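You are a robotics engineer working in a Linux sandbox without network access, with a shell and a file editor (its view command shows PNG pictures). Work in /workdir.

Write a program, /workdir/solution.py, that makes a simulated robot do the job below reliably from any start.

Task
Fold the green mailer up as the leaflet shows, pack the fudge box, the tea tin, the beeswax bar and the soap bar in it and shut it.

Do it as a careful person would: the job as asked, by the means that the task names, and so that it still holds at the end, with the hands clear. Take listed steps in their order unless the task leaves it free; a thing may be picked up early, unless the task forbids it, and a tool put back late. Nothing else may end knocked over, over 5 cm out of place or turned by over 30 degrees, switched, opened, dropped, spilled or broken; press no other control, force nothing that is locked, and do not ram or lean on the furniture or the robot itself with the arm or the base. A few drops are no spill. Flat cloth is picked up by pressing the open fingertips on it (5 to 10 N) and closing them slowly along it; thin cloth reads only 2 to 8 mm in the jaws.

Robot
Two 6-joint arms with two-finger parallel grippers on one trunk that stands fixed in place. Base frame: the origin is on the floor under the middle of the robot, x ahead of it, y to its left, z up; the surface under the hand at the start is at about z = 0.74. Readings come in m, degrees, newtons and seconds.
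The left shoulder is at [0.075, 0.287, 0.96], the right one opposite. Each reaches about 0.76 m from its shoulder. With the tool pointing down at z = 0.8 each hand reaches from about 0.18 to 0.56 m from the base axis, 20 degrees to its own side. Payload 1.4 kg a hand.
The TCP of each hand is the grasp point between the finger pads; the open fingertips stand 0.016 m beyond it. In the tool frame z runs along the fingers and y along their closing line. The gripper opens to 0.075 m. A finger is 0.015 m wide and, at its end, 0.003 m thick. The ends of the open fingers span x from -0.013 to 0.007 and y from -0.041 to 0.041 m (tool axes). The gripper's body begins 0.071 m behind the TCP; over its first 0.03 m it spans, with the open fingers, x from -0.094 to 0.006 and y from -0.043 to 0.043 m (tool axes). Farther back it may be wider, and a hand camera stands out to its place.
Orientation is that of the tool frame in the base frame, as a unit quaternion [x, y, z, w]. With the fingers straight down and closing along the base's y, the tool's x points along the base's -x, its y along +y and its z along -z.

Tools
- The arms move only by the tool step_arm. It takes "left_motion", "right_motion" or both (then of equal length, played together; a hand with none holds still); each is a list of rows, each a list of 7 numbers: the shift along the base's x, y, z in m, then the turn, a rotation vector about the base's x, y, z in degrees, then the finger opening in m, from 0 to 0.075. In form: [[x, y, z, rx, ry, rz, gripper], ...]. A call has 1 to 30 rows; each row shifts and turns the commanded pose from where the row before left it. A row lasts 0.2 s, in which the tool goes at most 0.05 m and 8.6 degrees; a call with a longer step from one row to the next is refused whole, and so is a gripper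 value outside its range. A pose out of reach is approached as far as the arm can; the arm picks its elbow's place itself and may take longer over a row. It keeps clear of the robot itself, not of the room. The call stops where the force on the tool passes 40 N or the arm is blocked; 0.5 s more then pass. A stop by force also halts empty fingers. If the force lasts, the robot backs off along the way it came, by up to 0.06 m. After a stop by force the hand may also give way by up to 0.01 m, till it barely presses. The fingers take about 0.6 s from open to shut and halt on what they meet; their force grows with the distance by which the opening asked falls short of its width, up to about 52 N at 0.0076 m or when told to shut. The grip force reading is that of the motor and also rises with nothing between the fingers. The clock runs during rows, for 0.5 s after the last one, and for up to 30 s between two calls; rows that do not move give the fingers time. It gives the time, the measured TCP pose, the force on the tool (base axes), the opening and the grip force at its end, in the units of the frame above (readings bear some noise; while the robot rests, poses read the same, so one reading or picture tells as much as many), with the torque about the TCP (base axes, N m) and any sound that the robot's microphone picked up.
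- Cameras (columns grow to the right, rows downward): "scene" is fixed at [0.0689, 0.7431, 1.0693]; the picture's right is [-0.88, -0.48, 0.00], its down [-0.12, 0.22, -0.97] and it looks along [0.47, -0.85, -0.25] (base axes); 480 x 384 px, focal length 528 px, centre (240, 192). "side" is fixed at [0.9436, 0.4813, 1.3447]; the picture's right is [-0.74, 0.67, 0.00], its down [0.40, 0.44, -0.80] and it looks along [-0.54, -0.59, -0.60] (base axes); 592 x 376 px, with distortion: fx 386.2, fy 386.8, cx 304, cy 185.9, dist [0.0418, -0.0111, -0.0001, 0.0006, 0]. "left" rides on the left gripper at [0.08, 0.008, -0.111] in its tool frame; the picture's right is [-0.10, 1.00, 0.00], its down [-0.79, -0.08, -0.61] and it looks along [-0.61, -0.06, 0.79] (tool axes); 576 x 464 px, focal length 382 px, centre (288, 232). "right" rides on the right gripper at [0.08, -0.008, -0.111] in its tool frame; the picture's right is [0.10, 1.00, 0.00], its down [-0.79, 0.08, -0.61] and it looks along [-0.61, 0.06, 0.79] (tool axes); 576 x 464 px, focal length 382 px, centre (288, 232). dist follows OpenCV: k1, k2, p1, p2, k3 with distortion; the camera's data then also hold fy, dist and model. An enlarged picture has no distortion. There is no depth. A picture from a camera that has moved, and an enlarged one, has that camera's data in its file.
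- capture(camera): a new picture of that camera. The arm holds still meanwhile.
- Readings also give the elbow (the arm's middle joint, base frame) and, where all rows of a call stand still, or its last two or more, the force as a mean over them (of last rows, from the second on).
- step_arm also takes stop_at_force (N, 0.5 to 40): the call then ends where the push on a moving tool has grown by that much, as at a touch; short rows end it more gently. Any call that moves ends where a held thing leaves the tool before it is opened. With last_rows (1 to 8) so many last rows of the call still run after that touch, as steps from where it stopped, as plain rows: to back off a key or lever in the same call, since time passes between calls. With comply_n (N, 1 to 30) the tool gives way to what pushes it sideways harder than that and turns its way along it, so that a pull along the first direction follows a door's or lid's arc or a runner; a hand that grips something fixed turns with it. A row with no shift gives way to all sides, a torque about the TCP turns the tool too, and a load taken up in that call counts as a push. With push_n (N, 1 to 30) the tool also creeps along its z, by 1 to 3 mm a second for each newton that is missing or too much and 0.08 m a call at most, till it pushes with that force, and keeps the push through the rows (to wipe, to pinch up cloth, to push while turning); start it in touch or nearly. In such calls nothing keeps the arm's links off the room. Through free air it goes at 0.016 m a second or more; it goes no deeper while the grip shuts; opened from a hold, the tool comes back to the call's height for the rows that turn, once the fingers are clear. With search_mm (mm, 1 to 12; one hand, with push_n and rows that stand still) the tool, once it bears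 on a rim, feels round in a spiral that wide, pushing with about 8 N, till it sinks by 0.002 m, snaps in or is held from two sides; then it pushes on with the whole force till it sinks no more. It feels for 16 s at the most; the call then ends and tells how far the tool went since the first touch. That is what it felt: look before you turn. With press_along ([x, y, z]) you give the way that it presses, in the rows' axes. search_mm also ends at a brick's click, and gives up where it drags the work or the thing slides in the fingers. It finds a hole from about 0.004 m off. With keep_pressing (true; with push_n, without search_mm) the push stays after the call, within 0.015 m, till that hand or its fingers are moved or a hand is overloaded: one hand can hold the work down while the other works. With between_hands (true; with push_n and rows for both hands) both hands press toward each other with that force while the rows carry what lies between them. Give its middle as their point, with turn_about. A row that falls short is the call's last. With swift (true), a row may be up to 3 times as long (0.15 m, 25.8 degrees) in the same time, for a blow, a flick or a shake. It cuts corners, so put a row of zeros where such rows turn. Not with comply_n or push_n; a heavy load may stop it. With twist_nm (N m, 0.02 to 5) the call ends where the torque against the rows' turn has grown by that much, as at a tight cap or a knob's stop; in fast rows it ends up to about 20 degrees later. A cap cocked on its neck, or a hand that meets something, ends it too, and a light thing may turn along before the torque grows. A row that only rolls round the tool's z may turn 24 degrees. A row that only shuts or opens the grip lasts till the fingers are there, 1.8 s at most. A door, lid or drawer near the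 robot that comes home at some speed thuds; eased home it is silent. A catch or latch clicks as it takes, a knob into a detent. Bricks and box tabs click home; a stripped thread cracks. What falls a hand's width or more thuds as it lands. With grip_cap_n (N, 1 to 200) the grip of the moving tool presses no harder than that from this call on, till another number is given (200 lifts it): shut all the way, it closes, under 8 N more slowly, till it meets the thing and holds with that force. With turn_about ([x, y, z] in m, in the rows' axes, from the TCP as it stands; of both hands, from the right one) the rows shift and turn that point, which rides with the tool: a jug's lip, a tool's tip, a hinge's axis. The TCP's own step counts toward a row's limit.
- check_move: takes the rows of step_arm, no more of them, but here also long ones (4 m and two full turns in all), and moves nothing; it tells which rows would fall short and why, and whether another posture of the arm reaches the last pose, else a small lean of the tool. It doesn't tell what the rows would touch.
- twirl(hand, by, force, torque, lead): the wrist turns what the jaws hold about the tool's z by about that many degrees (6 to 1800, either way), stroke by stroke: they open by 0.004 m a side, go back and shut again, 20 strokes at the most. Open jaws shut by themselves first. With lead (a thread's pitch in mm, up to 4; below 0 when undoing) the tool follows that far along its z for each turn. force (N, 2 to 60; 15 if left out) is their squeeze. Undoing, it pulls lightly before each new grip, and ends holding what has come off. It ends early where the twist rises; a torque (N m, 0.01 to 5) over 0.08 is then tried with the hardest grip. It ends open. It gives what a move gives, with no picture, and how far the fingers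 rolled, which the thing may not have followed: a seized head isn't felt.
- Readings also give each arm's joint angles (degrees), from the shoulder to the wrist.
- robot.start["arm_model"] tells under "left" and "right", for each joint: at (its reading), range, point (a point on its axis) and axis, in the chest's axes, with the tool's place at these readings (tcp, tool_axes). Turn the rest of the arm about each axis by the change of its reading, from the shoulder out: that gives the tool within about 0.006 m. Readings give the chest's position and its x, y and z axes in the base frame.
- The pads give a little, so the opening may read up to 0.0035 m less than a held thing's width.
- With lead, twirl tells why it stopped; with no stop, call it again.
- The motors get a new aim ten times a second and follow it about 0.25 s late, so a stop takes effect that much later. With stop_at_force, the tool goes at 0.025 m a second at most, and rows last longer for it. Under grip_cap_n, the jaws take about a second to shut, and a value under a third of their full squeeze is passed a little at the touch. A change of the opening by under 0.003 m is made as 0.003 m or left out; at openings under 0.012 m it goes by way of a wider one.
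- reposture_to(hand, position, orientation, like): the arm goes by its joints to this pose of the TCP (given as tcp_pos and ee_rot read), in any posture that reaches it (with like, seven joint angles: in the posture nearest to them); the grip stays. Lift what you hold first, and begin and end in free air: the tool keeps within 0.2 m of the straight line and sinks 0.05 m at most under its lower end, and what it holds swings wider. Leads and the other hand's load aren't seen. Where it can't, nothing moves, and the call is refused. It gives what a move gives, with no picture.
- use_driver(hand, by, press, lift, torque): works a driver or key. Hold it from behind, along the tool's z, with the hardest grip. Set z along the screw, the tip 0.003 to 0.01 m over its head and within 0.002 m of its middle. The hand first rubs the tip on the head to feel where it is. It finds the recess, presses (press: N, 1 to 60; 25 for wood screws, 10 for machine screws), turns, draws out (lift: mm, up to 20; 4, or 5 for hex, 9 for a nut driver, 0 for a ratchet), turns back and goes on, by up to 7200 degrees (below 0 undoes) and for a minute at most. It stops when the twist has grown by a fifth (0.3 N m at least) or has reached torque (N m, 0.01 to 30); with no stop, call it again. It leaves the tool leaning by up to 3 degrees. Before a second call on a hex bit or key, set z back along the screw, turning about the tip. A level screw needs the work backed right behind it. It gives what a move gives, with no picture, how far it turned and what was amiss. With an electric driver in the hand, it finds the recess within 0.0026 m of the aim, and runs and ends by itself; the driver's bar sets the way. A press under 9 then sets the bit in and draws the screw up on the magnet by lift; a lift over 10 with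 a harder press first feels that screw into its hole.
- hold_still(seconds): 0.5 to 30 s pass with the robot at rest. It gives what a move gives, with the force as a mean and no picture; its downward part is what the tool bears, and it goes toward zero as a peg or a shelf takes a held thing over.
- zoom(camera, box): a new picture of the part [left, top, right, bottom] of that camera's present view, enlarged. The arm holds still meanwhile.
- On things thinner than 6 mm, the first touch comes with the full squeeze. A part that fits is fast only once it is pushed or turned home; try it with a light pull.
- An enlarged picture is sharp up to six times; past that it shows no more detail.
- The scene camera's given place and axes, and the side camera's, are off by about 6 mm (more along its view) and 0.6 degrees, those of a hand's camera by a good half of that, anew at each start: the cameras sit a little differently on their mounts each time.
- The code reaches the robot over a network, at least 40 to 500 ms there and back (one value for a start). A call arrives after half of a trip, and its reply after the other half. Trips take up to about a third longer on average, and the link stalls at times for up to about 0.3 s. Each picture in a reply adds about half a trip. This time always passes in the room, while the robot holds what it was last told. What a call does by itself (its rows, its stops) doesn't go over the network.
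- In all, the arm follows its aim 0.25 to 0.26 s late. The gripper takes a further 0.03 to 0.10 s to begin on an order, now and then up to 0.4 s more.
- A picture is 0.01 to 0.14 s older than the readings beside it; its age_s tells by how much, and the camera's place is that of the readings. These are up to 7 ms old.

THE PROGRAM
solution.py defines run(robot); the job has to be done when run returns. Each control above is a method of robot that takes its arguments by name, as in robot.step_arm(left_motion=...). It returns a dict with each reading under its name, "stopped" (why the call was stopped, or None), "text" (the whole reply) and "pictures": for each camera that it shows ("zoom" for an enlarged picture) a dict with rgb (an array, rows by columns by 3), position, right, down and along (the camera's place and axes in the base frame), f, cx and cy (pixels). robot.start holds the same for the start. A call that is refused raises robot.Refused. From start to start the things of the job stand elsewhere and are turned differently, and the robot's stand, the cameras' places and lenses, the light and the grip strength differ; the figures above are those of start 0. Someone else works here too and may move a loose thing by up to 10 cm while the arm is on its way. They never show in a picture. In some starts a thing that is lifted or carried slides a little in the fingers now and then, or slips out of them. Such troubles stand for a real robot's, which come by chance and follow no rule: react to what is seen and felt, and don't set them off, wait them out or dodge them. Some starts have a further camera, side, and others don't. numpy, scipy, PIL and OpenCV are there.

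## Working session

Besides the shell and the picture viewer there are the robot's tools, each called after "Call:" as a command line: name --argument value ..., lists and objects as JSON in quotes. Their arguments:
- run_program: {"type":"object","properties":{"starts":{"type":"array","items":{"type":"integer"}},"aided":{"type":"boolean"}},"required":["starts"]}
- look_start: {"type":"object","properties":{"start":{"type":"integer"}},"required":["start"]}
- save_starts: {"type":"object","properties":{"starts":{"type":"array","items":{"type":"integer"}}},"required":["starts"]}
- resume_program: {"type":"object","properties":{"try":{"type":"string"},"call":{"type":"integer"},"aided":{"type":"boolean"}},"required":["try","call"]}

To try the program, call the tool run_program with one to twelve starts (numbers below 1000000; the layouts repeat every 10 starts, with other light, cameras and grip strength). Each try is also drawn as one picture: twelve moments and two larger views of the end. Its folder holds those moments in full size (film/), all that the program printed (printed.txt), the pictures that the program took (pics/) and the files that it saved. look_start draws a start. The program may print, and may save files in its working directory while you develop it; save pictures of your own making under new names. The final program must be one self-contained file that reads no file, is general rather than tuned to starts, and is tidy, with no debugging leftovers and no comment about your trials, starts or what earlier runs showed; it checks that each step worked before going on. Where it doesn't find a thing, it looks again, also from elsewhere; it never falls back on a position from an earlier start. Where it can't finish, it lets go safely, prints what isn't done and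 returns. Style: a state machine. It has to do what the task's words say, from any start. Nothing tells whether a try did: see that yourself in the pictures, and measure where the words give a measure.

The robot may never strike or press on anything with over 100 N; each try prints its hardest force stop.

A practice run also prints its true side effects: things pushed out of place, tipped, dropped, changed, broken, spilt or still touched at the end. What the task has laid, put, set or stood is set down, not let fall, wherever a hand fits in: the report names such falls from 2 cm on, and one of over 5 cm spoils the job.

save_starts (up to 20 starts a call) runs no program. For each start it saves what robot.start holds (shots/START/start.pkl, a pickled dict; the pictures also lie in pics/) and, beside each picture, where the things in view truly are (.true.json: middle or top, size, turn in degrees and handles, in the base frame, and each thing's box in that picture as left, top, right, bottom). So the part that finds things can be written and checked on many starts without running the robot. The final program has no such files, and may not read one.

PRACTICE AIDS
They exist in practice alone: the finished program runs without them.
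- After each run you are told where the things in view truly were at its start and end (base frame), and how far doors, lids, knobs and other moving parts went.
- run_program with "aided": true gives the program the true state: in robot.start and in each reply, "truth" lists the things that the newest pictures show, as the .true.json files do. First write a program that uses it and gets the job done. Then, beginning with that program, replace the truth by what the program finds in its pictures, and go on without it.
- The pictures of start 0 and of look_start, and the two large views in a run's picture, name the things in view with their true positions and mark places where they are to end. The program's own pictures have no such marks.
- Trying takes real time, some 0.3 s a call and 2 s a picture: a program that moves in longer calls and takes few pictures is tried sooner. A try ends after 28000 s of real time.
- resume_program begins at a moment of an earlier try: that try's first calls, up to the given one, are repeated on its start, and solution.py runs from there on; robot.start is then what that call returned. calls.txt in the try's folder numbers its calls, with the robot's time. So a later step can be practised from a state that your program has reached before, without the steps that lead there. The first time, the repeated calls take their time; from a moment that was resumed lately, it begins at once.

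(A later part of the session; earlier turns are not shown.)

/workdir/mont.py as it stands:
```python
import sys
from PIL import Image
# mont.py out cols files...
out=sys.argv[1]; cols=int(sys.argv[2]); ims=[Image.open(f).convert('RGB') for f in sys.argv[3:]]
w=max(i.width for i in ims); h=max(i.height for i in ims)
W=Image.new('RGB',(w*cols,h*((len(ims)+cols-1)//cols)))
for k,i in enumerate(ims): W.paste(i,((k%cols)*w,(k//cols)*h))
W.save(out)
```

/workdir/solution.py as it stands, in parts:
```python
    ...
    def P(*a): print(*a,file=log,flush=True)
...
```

```bash
cd /workdir/runs/004_start0; cat log.txt | cut -c1-400; python3 ../../mont.py /tmp/a.png 2 z_a.png z_b.png z_c.png z_d.png;  python3 ../../mont.py /tmp/b.png 3 h_0.075.png h_0.03.png h_0.0.png
```

```text
0.0 [0.2599, 0.0837, 0.989] [-0.5 -0.2 -0.3] [0.1, 0.1, -0.9] 0.075 [41.5, 11.3, 0.0, 90.0, 78.1, 89.8, 41.2] None ['scene', 'right', 'left', 'side']
2.7 [0.3074, 0.4141, 0.9892] [ 0.3 -0.2  0. ] [-5.9, -2.4, -4.3] 0.075 [-21.3, 8.6, 0.0, 93.2, 77.9, 90.2, -21.3] None []
time_s: 2.7
left_tcp_pos: [0.3074, 0.4141, 0.9892]
left_ee_rot: [0.0, 1.0, 0.003, 0.002]
left_ft_force: [-5.9, -2.4, -4.3]
left_torque: [0.1, -0.04, 0.08]
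left_finger_gap: 0.075
left_gripper_force: 0.0
left_joint angles: [-21.3, 8.6, 0.0, 93.2, 77.9, 90.2, -21.3]
left_elbow: [0.115, 0.3218, 1.2209]
right_tcp_pos: [0.3653, -0.2228, 0.9522]
right_ee_rot: [0.0, 1.0, 0.004, 0.001]
right_ft_force: [0.3, -0.1, -0.2]
right_torque: [0.01, -0.02, 0.01]
right_finger_gap: 0.075
right_gripper_force: 0.0
right_joint angles: [12.3, 18.9, 0.0, 88.8, 72.1, 89.7, 12.3]
right_elbow: [0.1631, -0.277, 1.21]
left joints allow a turn about the tool's z of: [100.0, -150.0]
chest position: [-0.0001, -0.0001, 0.9601]
chest axes: [[1.0, 0.0, 0.0], [0.0, 1.0, 0.0], [0.0, 0.0, 1.0]]
3.8 [0.3078, 0.4145, 0.9896] [ 0.5 -0.3  0.1] [-2.6, -2.4, -1.9] 0.075 [-21.3, 8.6, 0.0, 93.1, 77.9, 90.2, -21.3] None []
4.9 [0.3078, 0.4145, 0.9896] [ 0.3 -0.3  0.1] [-2.9, -1.4, -1.6] 0.075 [-21.3, 8.6, 0.0, 93.1, 77.9, 90.2, -21.3] None []
6.0 [0.3079, 0.4146, 0.9896] [ 0.3 -0.3  0.1] [-3.3, -1.6, -1.9] 0.075 [-21.3, 8.6, 0.0, 93.1, 77.9, 90.2, -21.3] None []
7.0 [0.3079, 0.4145, 0.9892] [ 0.2 -0.2  0.1] [-2.2, -0.6, -0.5] 0.075 [-21.3, 8.7, 0.0, 93.1, 77.8, 90.2, -21.3] None []
8.1 [0.3082, 0.4146, 0.9889] [ 0.2 -0.2  0.1] [-1.9, -1.1, 0.2] 0.075 [-21.3, 8.8, 0.0, 93.1, 77.8, 90.2, -21.3] None []
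9.1 [0.3094, 0.4151, 0.9885] [ 0.3 -0.5  0.1] [-0.1, -1.3, 1.5] 0.075 [-21.3, 8.8, 0.0, 93.1, 77.5, 90.2, -21.3] None []
10.2 [0.3092, 0.4153, 0.9857] [ 0.3 -0.5  0. ] [-0.5, 0.4, 0.9] 0.075 [-21.3, 8.8, 0.0, 93.7, 76.9, 90.2, -21.4] None []
11.3 [0.3095, 0.4152, 0.9835] [ 0.2 -0.1  0. ] [-3.3, -1.4, -1.6] 0.075 [-21.3, 9.3, 0.0, 93.7, 76.9, 90.2, -21.4] None []
12.3 [0.3102, 0.4142, 0.9823] [ 0.1  0.2 -0.2] [-2.4, -0.6, -0.3] 0.075 [-21.2, 9.6, 0.0, 93.7, 76.9, 90.2, -21.3] None []
13.5 [0.3119, 0.4151, 0.9818] [ 0.1  0.3 -0.2] [-3.0, -1.8, -2.1] 0.075 [-21.2, 10.1, 0.0, 93.2, 76.9, 90.2, -21.3] None []
14.6 [0.3146, 0.4158, 0.9824] [ 0.2  0.1 -0.2] [-1.4, 0.1, 1.1] 0.075 [-21.1, 10.5, 0.0, 92.6, 76.9, 90.2, -21.3] None []
17.4 [0.3186, 0.4131, 0.9545] [-0.2 -0.5 36. ] [3.7, 0.9, 2.6] 0.075 [-25.5, 11.4, 0.0, 97.8, 70.4, 89.7, 10.6] None []
20.2 [0.318, 0.4129, 0.9529] [-0.2 -0.5 36.4] [1.4, 0.0, 1.5] 0.0 [-25.5, 11.4, 0.0, 98.1, 70.1, 89.6, 10.8] None []
24.7 [0.3189, 0.4143, 0.949] [ -1.2   0.5 -52.6] [5.3, 2.0, 1.1] 0.0 [-15.8, 6.7, 0.0, 104.5, 69.9, 89.5, -68.4] None []
27.4 [0.3177, 0.4136, 0.9496] [ -0.9   0.4 -52.7] [1.8, 0.3, 0.3] 0.075 [-15.7, 6.2, 0.0, 105.0, 69.7, 89.5, -68.5] None []
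29.7 [0.3177, 0.4136, 0.9496] [ -0.9   0.4 -52.7] [1.7, 0.0, 0.0] 0.075 [-15.7, 6.2, 0.0, 105.0, 69.7, 89.5, -68.6] None []
32.3 [0.3178, 0.4134, 0.9495] [ -1.    0.4 -53. ] [1.1, -0.4, 0.4] 0.0304 [-15.7, 6.2, 0.0, 105.0, 69.7, 89.5, -68.7] None []
34.8 [0.3179, 0.4133, 0.9495] [ -1.    0.4 -53. ] [1.4, 0.5, 0.0] 0.0 [-15.7, 6.2, 0.0, 105.0, 69.7, 89.5, -68.7] None []
taken
{'stopped': None, 'text': 'left hand would fall short: row 1 (row 1: joint 4 at its end (1 is at the shoulder); short by 0.332 m and 0.0 degrees; no clear posture reaches the last pose from here)', 'left hand would fall short': 'row 1 (row 1: joint 4 at its end (1 is at the shoulder); short by 0.332 m and 0.0 degrees; no clear posture reaches the last pose from here)', 'pictures': {}}
```

View /tmp/a.png

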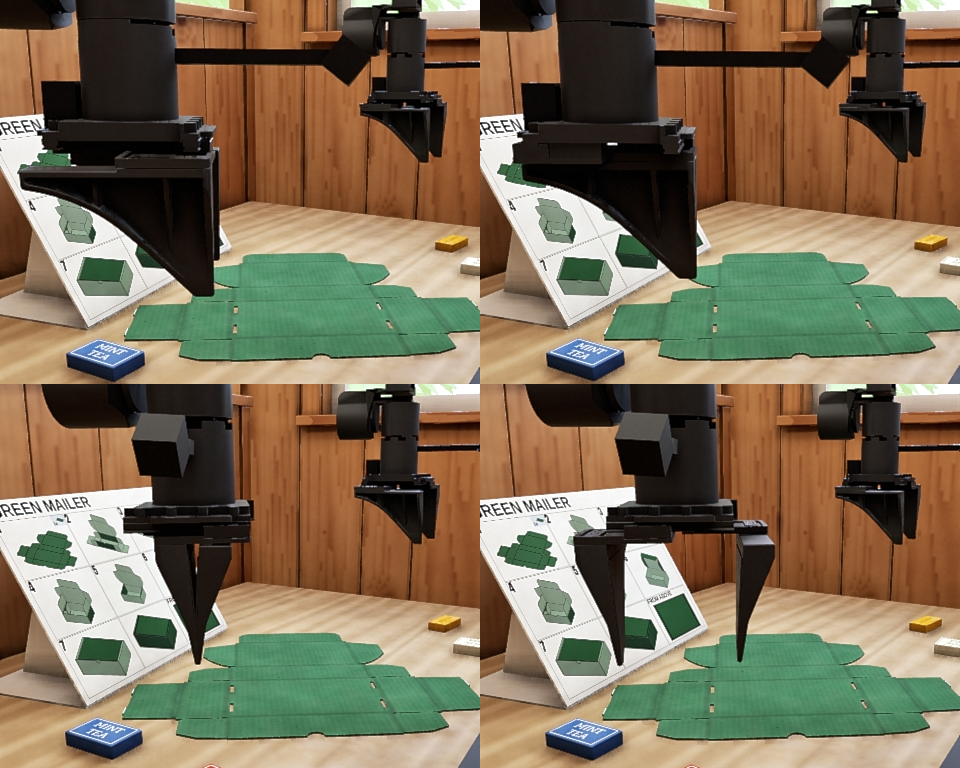

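View /tmp/b.png

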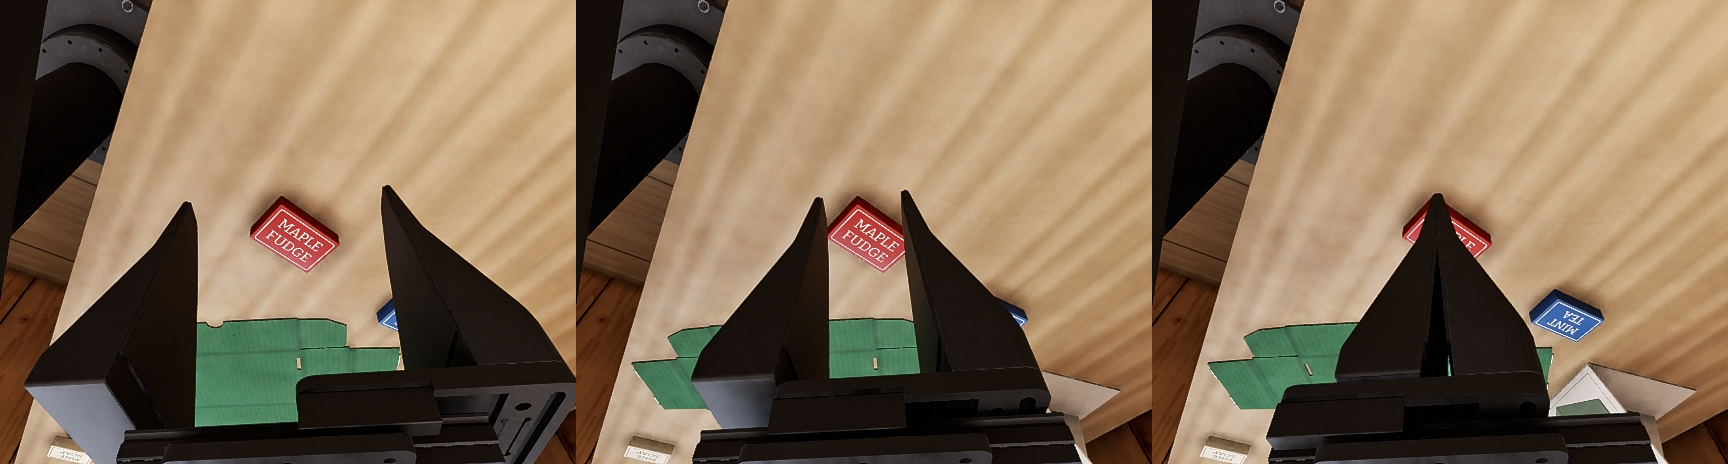

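```bash
cd /workdir; cat > /tmp/g.py <<'E'
import pickle,numpy as np,cv2
from scipy.spatial.transform import Rotation as R
o=pickle.load(open('runs/004_start0/out.pkl','rb'))
ims=[]
for n,ax,off in (('b',0,0.0),('c',1,0.005),('d',1,0.005)):
    p,r=o[n]; Rm=R.from_quat(r['left_ee_rot']).as_matrix(); t=np.array(r['left_tcp_pos'])
    a=np.arange(-0.12,0.12,0.0004); z=np.arange(-0.17,0.04,0.0004)
    A,Z=np.meshgrid(a,z); P=np.zeros(A.shape+(3,)); P[...,ax]=A; P[...,2]=Z; P[...,1-ax]=off
    W=P@Rm.T+t-p['position']
    u=p['cx']+p['f']*(W@p['right'])/(W@p['along']); v=p['cy']+p['f']*(W@p['down'])/(W@p['along'])
    im=cv2.remap(p['rgb'],u.astype('f4'),v.astype('f4'),cv2.INTER_LINEAR)
    im=(255*(im/255.)**0.55).astype('u1')
    for k in range(-12,12):
        x=int(round((k*0.01+0.12)/0.0004)); im[:,x]=im[:,x]*0.6+np.array([100,0,0] if k%5==0 else [0,60,100])
    for k in range(-17,4):
        y=int(round((k*0.01+0.17)/0.0004)); im[y]=im[y]*0.6+np.array([100,0,0] if k%5==0 else [0,60,100])
    ims.append(im)
cv2.imwrite('/tmp/a.png',np.hstack(ims)[...,::-1])
E
python3 /tmp/g.py
```

```text
(no output)
```

View /tmp/a.png

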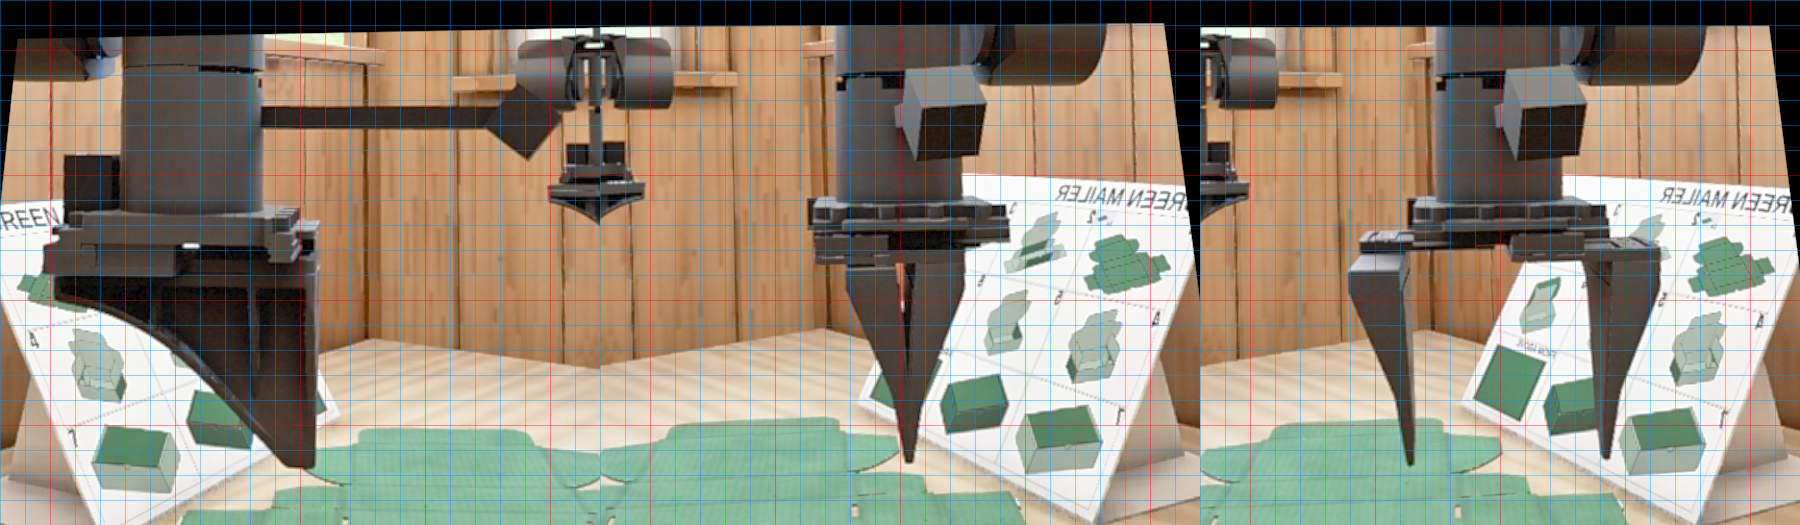

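```bash
cd /workdir; cat > /tmp/g.py <<'E'
import json,numpy as np,collections,cv2
from PIL import Image
acc=collections.defaultdict(list)
for s in range(10):
    t=json.load(open(f'shots/{s}/pics/000_scene.true.json'))['things']
    m=t[0]; c=np.array(m['centre']); a=np.radians(m['yaw'])
    u=np.array([np.cos(a),np.sin(a),0]); v=np.array([-np.sin(a),np.cos(a),0])
    for x in t:
        for k in ('centre','pivot','handles','top'):
            if k in x and 'mailer' in x['name']:
                p=np.array(x[k]).reshape(-1)-c; acc[x['name'][13:],k].append([p@u,p@v])
for k in sorted(acc): print(k,len(acc[k]),np.round(np.mean(acc[k],0)*1000,1))
p=json.load(open('runs/003_start5/pics/006_zoom.json')); im=np.array(Image.open('runs/003_start5/pics/006_zoom.png').convert('RGB'))
print(p)
E
python3 /tmp/g.py
```

```text
('', 'centre') 10 [0. 0.]
('back wall', 'centre') 7 [ 0.  97.9]
('back wall', 'pivot') 7 [-0.2 66.5]
('front wall', 'centre') 9 [ -0.3 -97.9]
('front wall', 'pivot') 9 [ -0.2 -66.6]
('inside', 'top') 10 [0.1 3.9]
('left back ear', 'centre') 4 [-134.7   96.7]
('left back ear', 'handles') 4 [-159.2   92.8]
('left back ear', 'pivot') 4 [-104.7   98.7]
('left front ear', 'centre') 8 [-135.2  -96.5]
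('left front ear', 'handles') 8 [-159.8  -92.3]
('left front ear', 'pivot') 8 [-105.2  -98.3]
('left inner wall', 'centre') 7 [-2.092e+02  2.000e-01]
('left inner wall', 'handles') 7 [-2.325e+02  2.000e-01]
('left inner wall', 'pivot') 7 [-178.     0.3]
('left lid wing', 'centre') 3 [-121.   195.6]
('left lid wing', 'handles') 3 [-143.2  210.2]
('left lid wing', 'pivot') 3 [-97.1 192.7]
('left outer wall', 'centre') 7 [-140.     0.3]
('left outer wall', 'pivot') 7 [-108.5   -0. ]
('left wall top', 'centre') 6 [-174.7    0.2]
('left wall top', 'pivot') 6 [-171.6    0.4]
('lid', 'centre') 4 [ -0.3 194.3]
('lid', 'pivot') 4 [ -0.3 129.7]
('right back ear', 'centre') 6 [135.   96.4]
('right back ear', 'handles') 6 [159.5  92.3]
('right back ear', 'pivot') 6 [105.   98.5]
('right front ear', 'centre') 9 [134.5 -97.3]
('right front ear', 'handles') 9 [158.9 -93.5]
('right front ear', 'pivot') 9 [104.4 -99.1]
('right inner wall', 'centre') 7 [208.8  -0.7]
('right inner wall', 'handles') 7 [232.3  -0.8]
('right inner wall', 'pivot') 7 [177.7  -0.7]
('right lid wing', 'centre') 3 [120.6 196. ]
('right lid wing', 'handles') 3 [143.4 210.4]
('right lid wing', 'pivot') 3 [ 97.2 192.6]
('right outer wall', 'centre') 9 [139.9  -0.7]
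('right outer wall', 'pivot') 9 [108.1  -0.4]
('right wall top', 'centre') 8 [174.6  -0.6]
('right wall top', 'pivot') 8 [171.2  -0.4]
('tuck flap', 'centre') 3 [ -1.  287.3]
('tuck flap', 'handles') 3 [ -1.2 307.1]
('tuck flap', 'pivot') 3 [ -1.4 259. ]
{'position': [1.1974, -0.1453, 1.573], 'right': [0.2263, 0.974, 0.0], 'down': [0.6856, -0.1593, -0.7104], 'along': [-0.6919, 0.1608, -0.7038], 'f': 970.3, 'cx': 322.5, 'cy': 87.3, 'age_s': 0.038}
```

```bash
cd /workdir; cat > /tmp/g.py <<'E'
import json,numpy as np,collections,cv2
from PIL import Image
p=json.load(open('runs/003_start5/pics/006_zoom.json')); im=np.array(Image.open('runs/003_start5/pics/006_zoom.png').convert('RGB'))
c=np.array([0.413,0.002,0.743]); a=np.radians(-102.7)
u=np.array([np.cos(a),np.sin(a),0]); v=np.array([-np.sin(a),np.cos(a),0])
s=0.0004
U,V=np.meshgrid(np.arange(-0.26,0.26,s),np.arange(0.34,-0.15,-s))
W=c+U[...,None]*u+V[...,None]*v-p['position']
x=p['cx']+p['f']*(W@p['right'])/(W@p['along']); y=p['cy']+p['f']*(W@p['down'])/(W@p['along'])
o=cv2.remap(im,x.astype('f4'),y.astype('f4'),cv2.INTER_CUBIC)
o=(255*(o/255.)**0.7).astype('u1')
for k in range(-26,26,2):
    X=int(round((k*0.01+0.26)/s)); o[::2,X]=[255,0,0] if k%10==0 else [0,100,255]
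for k in range(-14,34,2):
    Y=int(round((0.34-k*0.01)/s)); o[Y,::2]=[255,0,0] if k%10==0 else [0,100,255]
Image.fromarray(o).save('/tmp/a.png')
E
python3 /tmp/g.py
```

```text
(no output)
```

View /tmp/a.png

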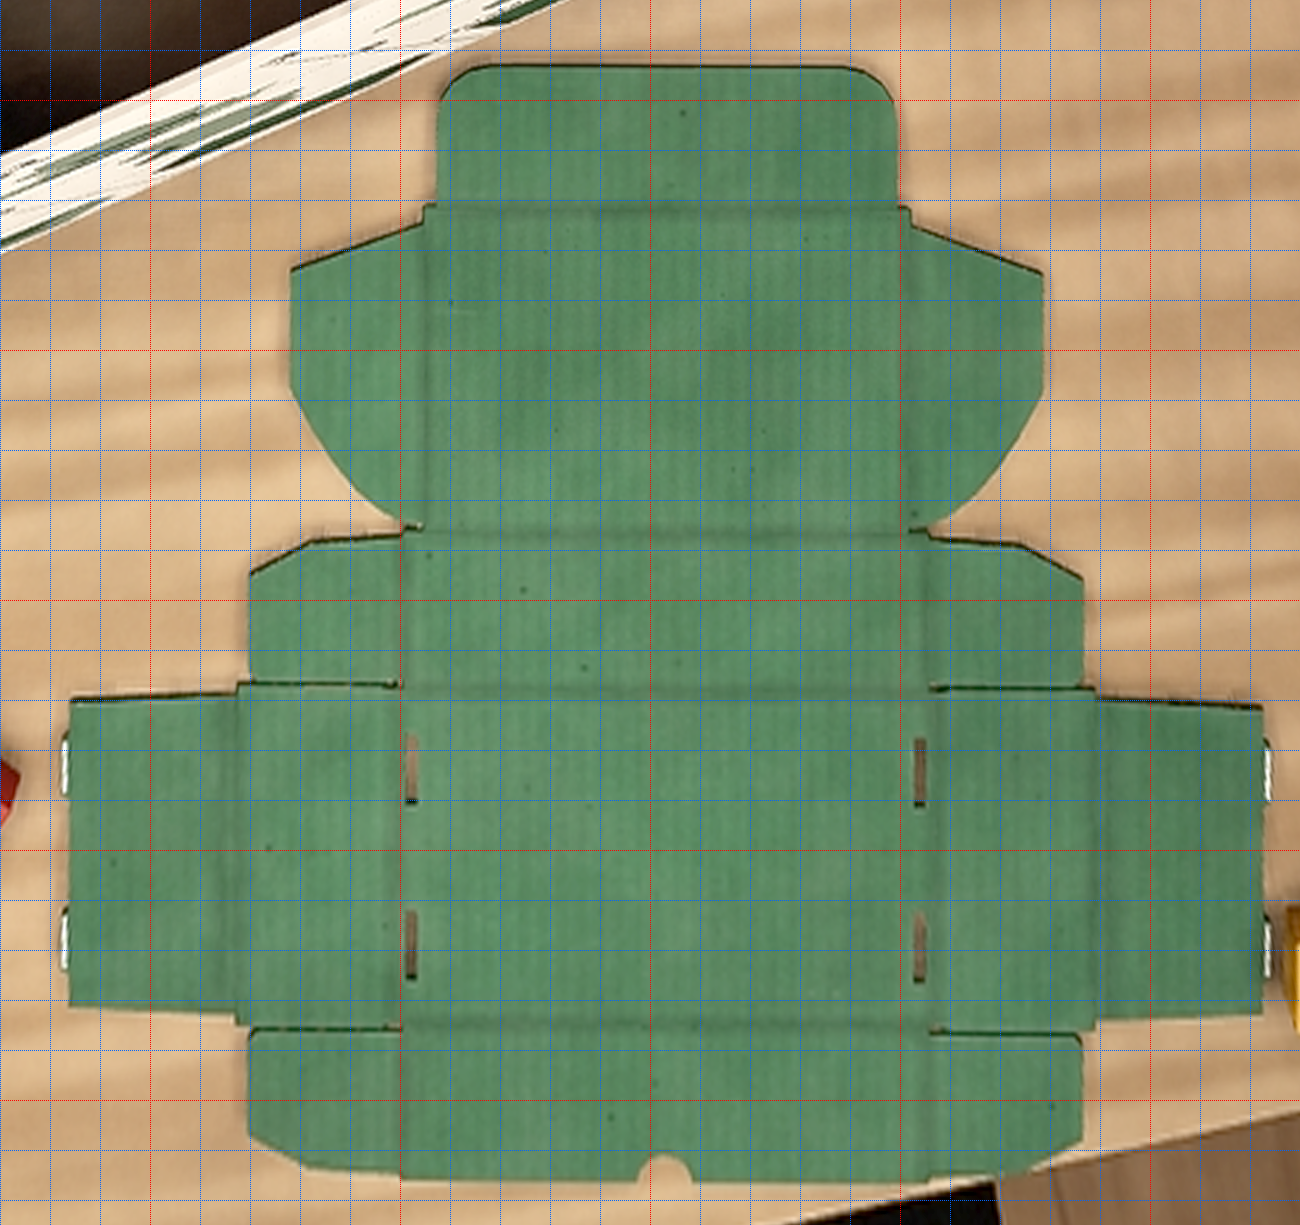

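```bash
mkdir -p /workdir/dev; cd /workdir/dev; cat > kin.py <<'E'
import numpy as np
from scipy.spatial.transform import Rotation

HANDS = ("left", "right")
JOINTS = [0, 1, 3, 4, 5, 6]


def rot(v):
    """Rotation matrix of a rotation vector in radians."""
    v = np.asarray(v, float)
    a = np.sqrt(v @ v)
    if a < 1e-12:
        return np.eye(3)
    x, y, z = v / a
    k = np.array([[0, -z, y], [z, 0, -x], [-y, x, 0]])
    return np.eye(3) + np.sin(a) * k + (1 - np.cos(a)) * k @ k


def turn(axis, degrees):
    return rot(np.asarray(axis, float) * np.radians(degrees))


def rotvec(m):
    return Rotation.from_matrix(m).as_rotvec()


X, Y, Z = np.eye(3)
DOWN = np.diag([-1.0, 1.0, -1.0])


def aim(heading, lean=0.0, bank=0.0):
    """Tool axes: body toward `heading`, fingertips leaning that way by `lean`, and to its left by `bank`."""
    return turn(Z, heading) @ turn(X, bank) @ turn(Y, -lean) @ DOWN


class Chain:
    def __init__(self, model, chest):
        self.at = np.radians(model["at"])[JOINTS]
        self.range = np.radians(model["range"])[JOINTS]
        self.point = np.array(model["point"])[JOINTS] + chest
        axis = np.array(model["axis"])[JOINTS]
        self.axis = axis / np.linalg.norm(axis, axis=1)[:, None]
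        self.tcp = np.array(model["tcp"]) + chest
        u, _, vt = np.linalg.svd(np.array(model["tool_axes"]).T)
        self.axes = u @ vt

    def forward(self, q):
        r, t = np.eye(3), np.zeros(3)
        points, axes = [], []
        for a, p, d in zip(self.axis, self.point, q - self.at):
            points.append(r @ p + t)
            axes.append(r @ a)
            step = rot(a * d)
            t = t + r @ (p - step @ p)
            r = r @ step
        return r @ self.tcp + t, r @ self.axes, np.array(points), np.array(axes)

    def inverse(self, pos, axes, q=None):
        q = np.array(self.at if q is None else q)
        for _ in range(60):
            p, r, pts, ax = self.forward(q)
            err = np.r_[pos - p, 0.2 * rotvec(axes @ r.T)]
            if err @ err < 1e-10:
                break
            jac = np.vstack([np.cross(ax, p - pts).T, 0.2 * ax.T])
            step = np.linalg.solve(jac.T @ jac + 1e-5 * np.eye(6), jac.T @ err)
            q = np.clip(q + step * min(1, 0.4 / np.abs(step).max()), *self.range.T)
        return q, np.sqrt(err @ err)
E
cat > /tmp/g.py <<'E'
import sys; sys.path.insert(0,'/workdir/dev')
from kin import *
import pickle
np.set_printoptions(precision=4,suppress=True,linewidth=200)
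for s in (0,3):
  d=pickle.load(open(f'/workdir/shots/{s}/start.pkl','rb'))
  for h in HANDS:
    c=Chain(d['arm_model'][h],np.array([0,0,0.96]))
    p,r,pts,ax=c.forward(np.radians([0,0,90,90,90,0])); print(h,p,'\n',np.c_[pts,ax],'\n',r.ravel())
c=Chain(d['arm_model']['left'],np.array([0,0,0.96]))
for z in (0.755,0.81,0.9,0.97):
  for lean in (-40,-30,-15,0,15,30,45,60,75,90):
    ok=[]
    for r in np.arange(0.12,0.8,0.01):
        q,e=c.inverse(np.array([0.06+r,0.3,z]),aim(0,lean),np.radians([0,40,70,50,90,0]))
        if e<1e-3: ok.append(r)
    print(z,lean,(round(ok[0],2),round(ok[-1],2)) if ok else None,end=' | ')
  print()
E
python3 /tmp/g.py
```

```text
left [0.281  0.3    1.0437] 
 [[ 0.06    0.3     0.9191  0.      0.     -1.    ]
 [ 0.08    0.3     0.96   -0.      1.      0.    ]
 [ 0.08    0.3     1.224  -0.      1.     -0.    ]
 [ 0.325   0.3     1.284  -0.      1.      0.    ]
 [ 0.3645  0.3     1.2101  1.      0.      0.0002]
 [ 0.325   0.3     1.1747 -0.0002 -0.0001  1.    ]] 
 [-1.     -0.0001  0.0002 -0.0001  1.      0.0001 -0.0002  0.0001 -1.    ]
right [ 0.2809 -0.3     1.0437] 
 [[ 0.06   -0.3     0.9191  0.      0.      1.    ]
 [ 0.08   -0.3     0.96   -0.      1.      0.    ]
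 [ 0.08   -0.2999  1.224  -0.      1.      0.    ]
 [ 0.325  -0.3     1.284  -0.      1.      0.    ]
 [ 0.3645 -0.3     1.21   -1.     -0.      0.    ]
 [ 0.325  -0.3     1.1747 -0.      0.     -1.    ]] 
 [-1.  0. -0.  0.  1.  0.  0.  0. -1.]
left [0.281  0.3    1.0437] 
 [[ 0.06    0.3     0.9191  0.      0.     -1.    ]
 [ 0.08    0.3     0.96   -0.      1.      0.    ]
 [ 0.08    0.2999  1.224  -0.      1.     -0.    ]
 [ 0.325   0.2999  1.284  -0.      1.     -0.    ]
 [ 0.3645  0.3     1.21    1.     -0.      0.    ]
 [ 0.3251  0.3     1.1747 -0.      0.      1.    ]] 
 [-1.     -0.0001  0.     -0.0001  1.     -0.     -0.     -0.     -1.    ]
right [ 0.2809 -0.3     1.0437] 
 [[ 0.06   -0.3     0.9191  0.      0.      1.    ]
 [ 0.08   -0.2999  0.96    0.      1.      0.    ]
 [ 0.08   -0.3     1.2241  0.      1.     -0.    ]
 [ 0.325  -0.3     1.284   0.      1.     -0.    ]
 [ 0.3645 -0.3001  1.21   -1.      0.     -0.    ]
 [ 0.325  -0.3     1.1747 -0.      0.     -1.    ]] 
 [-1.      0.0001 -0.      0.0001  1.      0.      0.      0.     -1.    ]
0.755 -40 (np.float64(0.12), np.float64(0.3)) | 0.755 -30 (np.float64(0.12), np.float64(0.35)) | 0.755 -15 (np.float64(0.12), np.float64(0.42)) | 0.755 0 (np.float64(0.12), np.float64(0.49)) | 0.755 15 (np.float64(0.12), np.float64(0.55)) | 0.755 30 (np.float64(0.19), np.float64(0.61)) | 0.755 45 (np.float64(0.25), np.float64(0.67)) | 0.755 60 (np.float64(0.32), np.float64(0.72)) | 0.755 75 (np.float64(0.46), np.float64(0.74)) | 0.755 90 (np.float64(0.58), np.float64(0.75)) | 
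0.81 -40 (np.float64(0.12), np.float64(0.28)) | 0.81 -30 (np.float64(0.12), np.float64(0.33)) | 0.81 -15 (np.float64(0.12), np.float64(0.41)) | 0.81 0 (np.float64(0.12), np.float64(0.48)) | 0.81 15 (np.float64(0.12), np.float64(0.54)) | 0.81 30 (np.float64(0.13), np.float64(0.61)) | 0.81 45 (np.float64(0.23), np.float64(0.67)) | 0.81 60 (np.float64(0.3), np.float64(0.72)) | 0.81 75 (np.float64(0.41), np.float64(0.75)) | 0.81 90 (np.float64(0.56), np.float64(0.76)) | 
0.9 -40 (np.float64(0.12), np.float64(0.2)) | 0.9 -30 (np.float64(0.12), np.float64(0.26)) | 0.9 -15 (np.float64(0.12), np.float64(0.36)) | 0.9 0 (np.float64(0.12), np.float64(0.45)) | 0.9 15 (np.float64(0.12), np.float64(0.52)) | 0.9 30 (np.float64(0.12), np.float64(0.59)) | 0.9 45 (np.float64(0.12), np.float64(0.65)) | 0.9 60 (np.float64(0.18), np.float64(0.71)) | 0.9 75 (np.float64(0.32), np.float64(0.75)) | 0.9 90 (np.float64(0.47), np.float64(0.77)) | 
0.97 -40 None | 0.97 -30 None | 0.97 -15 (np.float64(0.12), np.float64(0.26)) | 0.97 0 (np.float64(0.12), np.float64(0.39)) | 0.97 15 (np.float64(0.12), np.float64(0.48)) | 0.97 30 (np.float64(0.12), np.float64(0.56)) | 0.97 45 (np.float64(0.12), np.float64(0.63)) | 0.97 60 (np.float64(0.14), np.float64(0.69)) | 0.97 75 (np.float64(0.21), np.float64(0.74)) | 0.97 90 (np.float64(0.33), np.float64(0.77)) | 
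```

```bash
cd /workdir/dev; cat > mv0.py <<'E'
import pickle
LOG=open('log.txt','w')
def P(*a): print(*[np.round(x,4) if isinstance(x,(np.ndarray,float)) else x for x in a],file=LOG,flush=True)
class Rig:
    def __init__(s,robot):
        s.robot=robot; s.r=robot.start
        s.chain={h:Chain(robot.start['arm_model'][h],np.array(robot.start['chest position'])) for h in HANDS}
        s.cmd={h:[*s.pose(h),s.r[h+'_finger_gap']] for h in HANDS}
    def pose(s,h): return np.array(s.r[h+'_tcp_pos']),Rotation.from_quat(s.r[h+'_ee_rot']).as_matrix()
    def q(s,h): return np.radians(s.r[h+'_joint angles'])[JOINTS]
    def go(s,speed=0.03,**goals):
        n=1
        for h,(p,r,g) in goals.items():
            n=max(n,np.linalg.norm(p-s.cmd[h][0])/speed,np.degrees(np.linalg.norm(rotvec(r@s.cmd[h][1].T)))/7)
        n=int(np.ceil(n)); rows={}
        for h,(p,r,g) in goals.items():
            rows[h+'_motion']=[[*map(float,(p-s.cmd[h][0])/n),*map(float,np.degrees(rotvec(r@s.cmd[h][1].T))/n),g]]*n+[[0]*6+[g]]*2
            s.cmd[h]=[np.array(p,float),r,g]
        for i in range(0,n+2,30): s.r=s.robot.step_arm(**{k:v[i:i+30] for k,v in rows.items()})
        if s.r['stopped']: P('STOP',s.r['text'])
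E
cat > e1.py <<'E'
def run(robot):
    g=Rig(robot); rng=np.random.default_rng(1); out=[]
    park={h:(np.array([0.3,sg*0.42,0.95]),aim(0),0.075) for h,sg in zip(HANDS,(1,-1))}
    g.go(**park)
    for h,sg in zip(HANDS,(1,-1)):
        n=0
        while n<22:
            p=np.array([rng.uniform(0.28,0.55),sg*rng.uniform(-0.08,0.2),rng.uniform(0.80,0.96)])
            hd=-sg*rng.uniform(-30,120); r=aim(hd,rng.uniform(-20,30),rng.uniform(-25,25))
            q,e=g.chain[h].inverse(p,r,g.q(h))
            if e>1e-3 or np.min(np.abs(q[:,None]-g.chain[h].range))<0.1: continue
            c=p+r@[0.08,0,-0.111]; d=r@[-0.4,0,0.9]; hit=c+d*(0.74-c[2])/d[2]
            if np.linalg.norm(hit[:2]-[0.46,-0.02])>0.13 or c[2]<0.86: continue
            n+=1
            g.go(**{h:(p,r,0.075)})
            pic=robot.capture(camera=h)['pictures'][h]
            out.append(dict(h=h,pic=pic,r={k:v for k,v in g.r.items() if k!='pictures'},cmd=g.cmd[h]))
            P(h,g.pose(h)[0]-p,np.degrees(rotvec(g.pose(h)[1]@r.T)))
        g.go(**{h:park[h]})
    pickle.dump((robot.start,out),open('out.pkl','wb'))
E
cat kin.py mv0.py e1.py > ../solution.py
```

```text
(no output)
```

Call:
run_program --starts '[4]' --aided true

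```text
start 4: the program ran to its end; ended at 160 s after 91 calls; force stops 0; side effects: none; picture: runs/005_start4/film.png
truly, at the start (base frame, m): green mailer middle [0.433, -0.01, 0.741], turned -111.0 degrees; fudge box middle [0.356, 0.246, 0.749], turned -53.0 degrees; green mailer inside top [0.436, -0.011, 0.743], turned -111.0 degrees; tea tin middle [0.486, 0.392, 0.749], turned 112.0 degrees; beeswax bar middle [0.4, -0.333, 0.748], turned -3.0 degrees; soap bar middle [0.68, -0.422, 0.749], turned 9.0 degrees; green mailer left front ear middle [0.392, 0.151, 0.741], turned to -0.0 degrees (shut 90.0, open 0.0); green mailer front wall middle [0.342, 0.026, 0.741], turned to 0.0 degrees (shut 90.0, open 0.0); green mailer left outer wall middle [0.484, 0.121, 0.741], turned to 0.0 degrees (shut 90.0, open 0.0); green mailer left wall top middle [0.496, 0.153, 0.741], turned to 0.0 degrees (shut 90.0, open 0.0); green mailer right front ear middle [0.293, -0.1, 0.741], turned to -0.0 degrees (shut 90.0, open 0.0); green mailer left inner wall middle [0.509, 0.185, 0.741], turned to 0.0 degrees (shut 90.0, open 0.0); green mailer right outer wall middle [0.382, -0.14, 0.741], turned to 0.0 degrees (shut 90.0, open 0.0); green mailer right wall top middle [0.369, -0.173, 0.741], turned to 0.0 degrees (shut 90.0, open 0.0); green mailer right inner wall middle [0.357, -0.204, 0.741], turned to 0.0 degrees (shut 90.0, open 0.0); green mailer left back ear middle [0.572, 0.081, 0.741], turned to 0.0 degrees (shut 90.0, open 0.0)
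truly, at the end (base frame, m): green mailer middle [0.433, -0.01, 0.741], turned -111.0 degrees; fudge box middle [0.356, 0.246, 0.749], turned -53.0 degrees; green mailer inside top [0.436, -0.011, 0.743], turned -111.0 degrees; tea tin middle [0.486, 0.392, 0.749], turned 112.0 degrees; beeswax bar middle [0.4, -0.333, 0.748], turned -3.0 degrees; soap bar middle [0.68, -0.422, 0.749], turned 9.0 degrees; green mailer right inner wall middle [0.357, -0.204, 0.741], turned to 0.0 degrees (shut 90.0, open 0.0); green mailer right wall top middle [0.369, -0.173, 0.741], turned to 0.0 degrees (shut 90.0, open 0.0); green mailer left front ear middle [0.392, 0.151, 0.741], turned to -0.0 degrees (shut 90.0, open 0.0); green mailer right outer wall middle [0.382, -0.14, 0.741], turned to 0.0 degrees (shut 90.0, open 0.0); green mailer right back ear middle [0.474, -0.17, 0.741], turned to 0.0 degrees (shut 90.0, open 0.0); green mailer left inner wall middle [0.509, 0.185, 0.741], turned to 0.0 degrees (shut 90.0, open 0.0); green mailer right front ear middle [0.293, -0.1, 0.741], turned to -0.0 degrees (shut 90.0, open 0.0); green mailer left wall top middle [0.496, 0.153, 0.741], turned to 0.0 degrees (shut 90.0, open 0.0); green mailer left outer wall middle [0.484, 0.121, 0.741], turned to 0.0 degrees (shut 90.0, open 0.0); green mailer right lid wing middle [0.571, -0.193, 0.741], turned to 0.0 degrees (shut 90.0, open 0.0)
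truly, parts that move: green mailer left front ear turns from 90 (shut) to 0 (open) degrees: -0 at the start, -0 to -0 on the way, -0 at the end; green mailer front wall turns from 90 (shut) to 0 (open) degrees: 0 at the start, 0 to 0 on the way, 0 at the end; green mailer left outer wall turns from 90 (shut) to 0 (open) degrees: 0 at the start, 0 to 0 on the way, 0 at the end; green mailer left wall top turns from 90 (shut) to 0 (open) degrees: 0 at the start, 0 to 0 on the way, 0 at the end; green mailer right front ear turns from 90 (shut) to 0 (open) degrees: -0 at the start, -0 to -0 on the way, -0 at the end; green mailer left inner wall turns from 90 (shut) to 0 (open) degrees: 0 at the start, 0 to 0 on the way, 0 at the end; green mailer right outer wall turns from 90 (shut) to 0 (open) degrees: 0 at the start, 0 to 0 on the way, 0 at the end; green mailer right wall top turns from 90 (shut) to 0 (open) degrees: 0 at the start, 0 to 0 on the way, 0 at the end
```

```bash
cd /workdir/runs/005*; head -12 log.txt; grep -c STOP log.txt; python3 ../../mont.py /tmp/a.png 4 $(ls pics/*.png | sed -n '5,12p')
```

```text
left [-0.0013  0.0006  0.002 ] [-0.6528 -0.0642  0.5037]
left [-0.0006 -0.0001 -0.0045] [0.0333 0.7375 0.7004]
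left [ 0.0029 -0.002   0.0056] [ 0.1745 -1.4111 -0.2877]
left [-0.0017  0.0008  0.0028] [-0.5073 -0.0248 -0.2163]
left [-0.0011  0.0001  0.0027] [-0.5664  0.3125  0.6915]
left [0.0008 0.0007 0.0032] [ 0.2186 -1.0157 -0.6987]
left [-0.0018  0.0022 -0.005 ] [0.1795 1.1126 0.6882]
left [-0.0008  0.0018  0.003 ] [-0.2835  0.0523 -0.0419]
left [-0.0011 -0.0009  0.0048] [-0.0752 -0.8792  0.2839]
left [-0.0014  0.0026 -0.0044] [ 0.9813  0.7499 -0.1078]
left [-0.0014  0.0001  0.0033] [ 0.3244 -0.3588  0.2379]
left [-0.0025  0.001  -0.0048] [0.3074 1.0921 0.6033]
0
```

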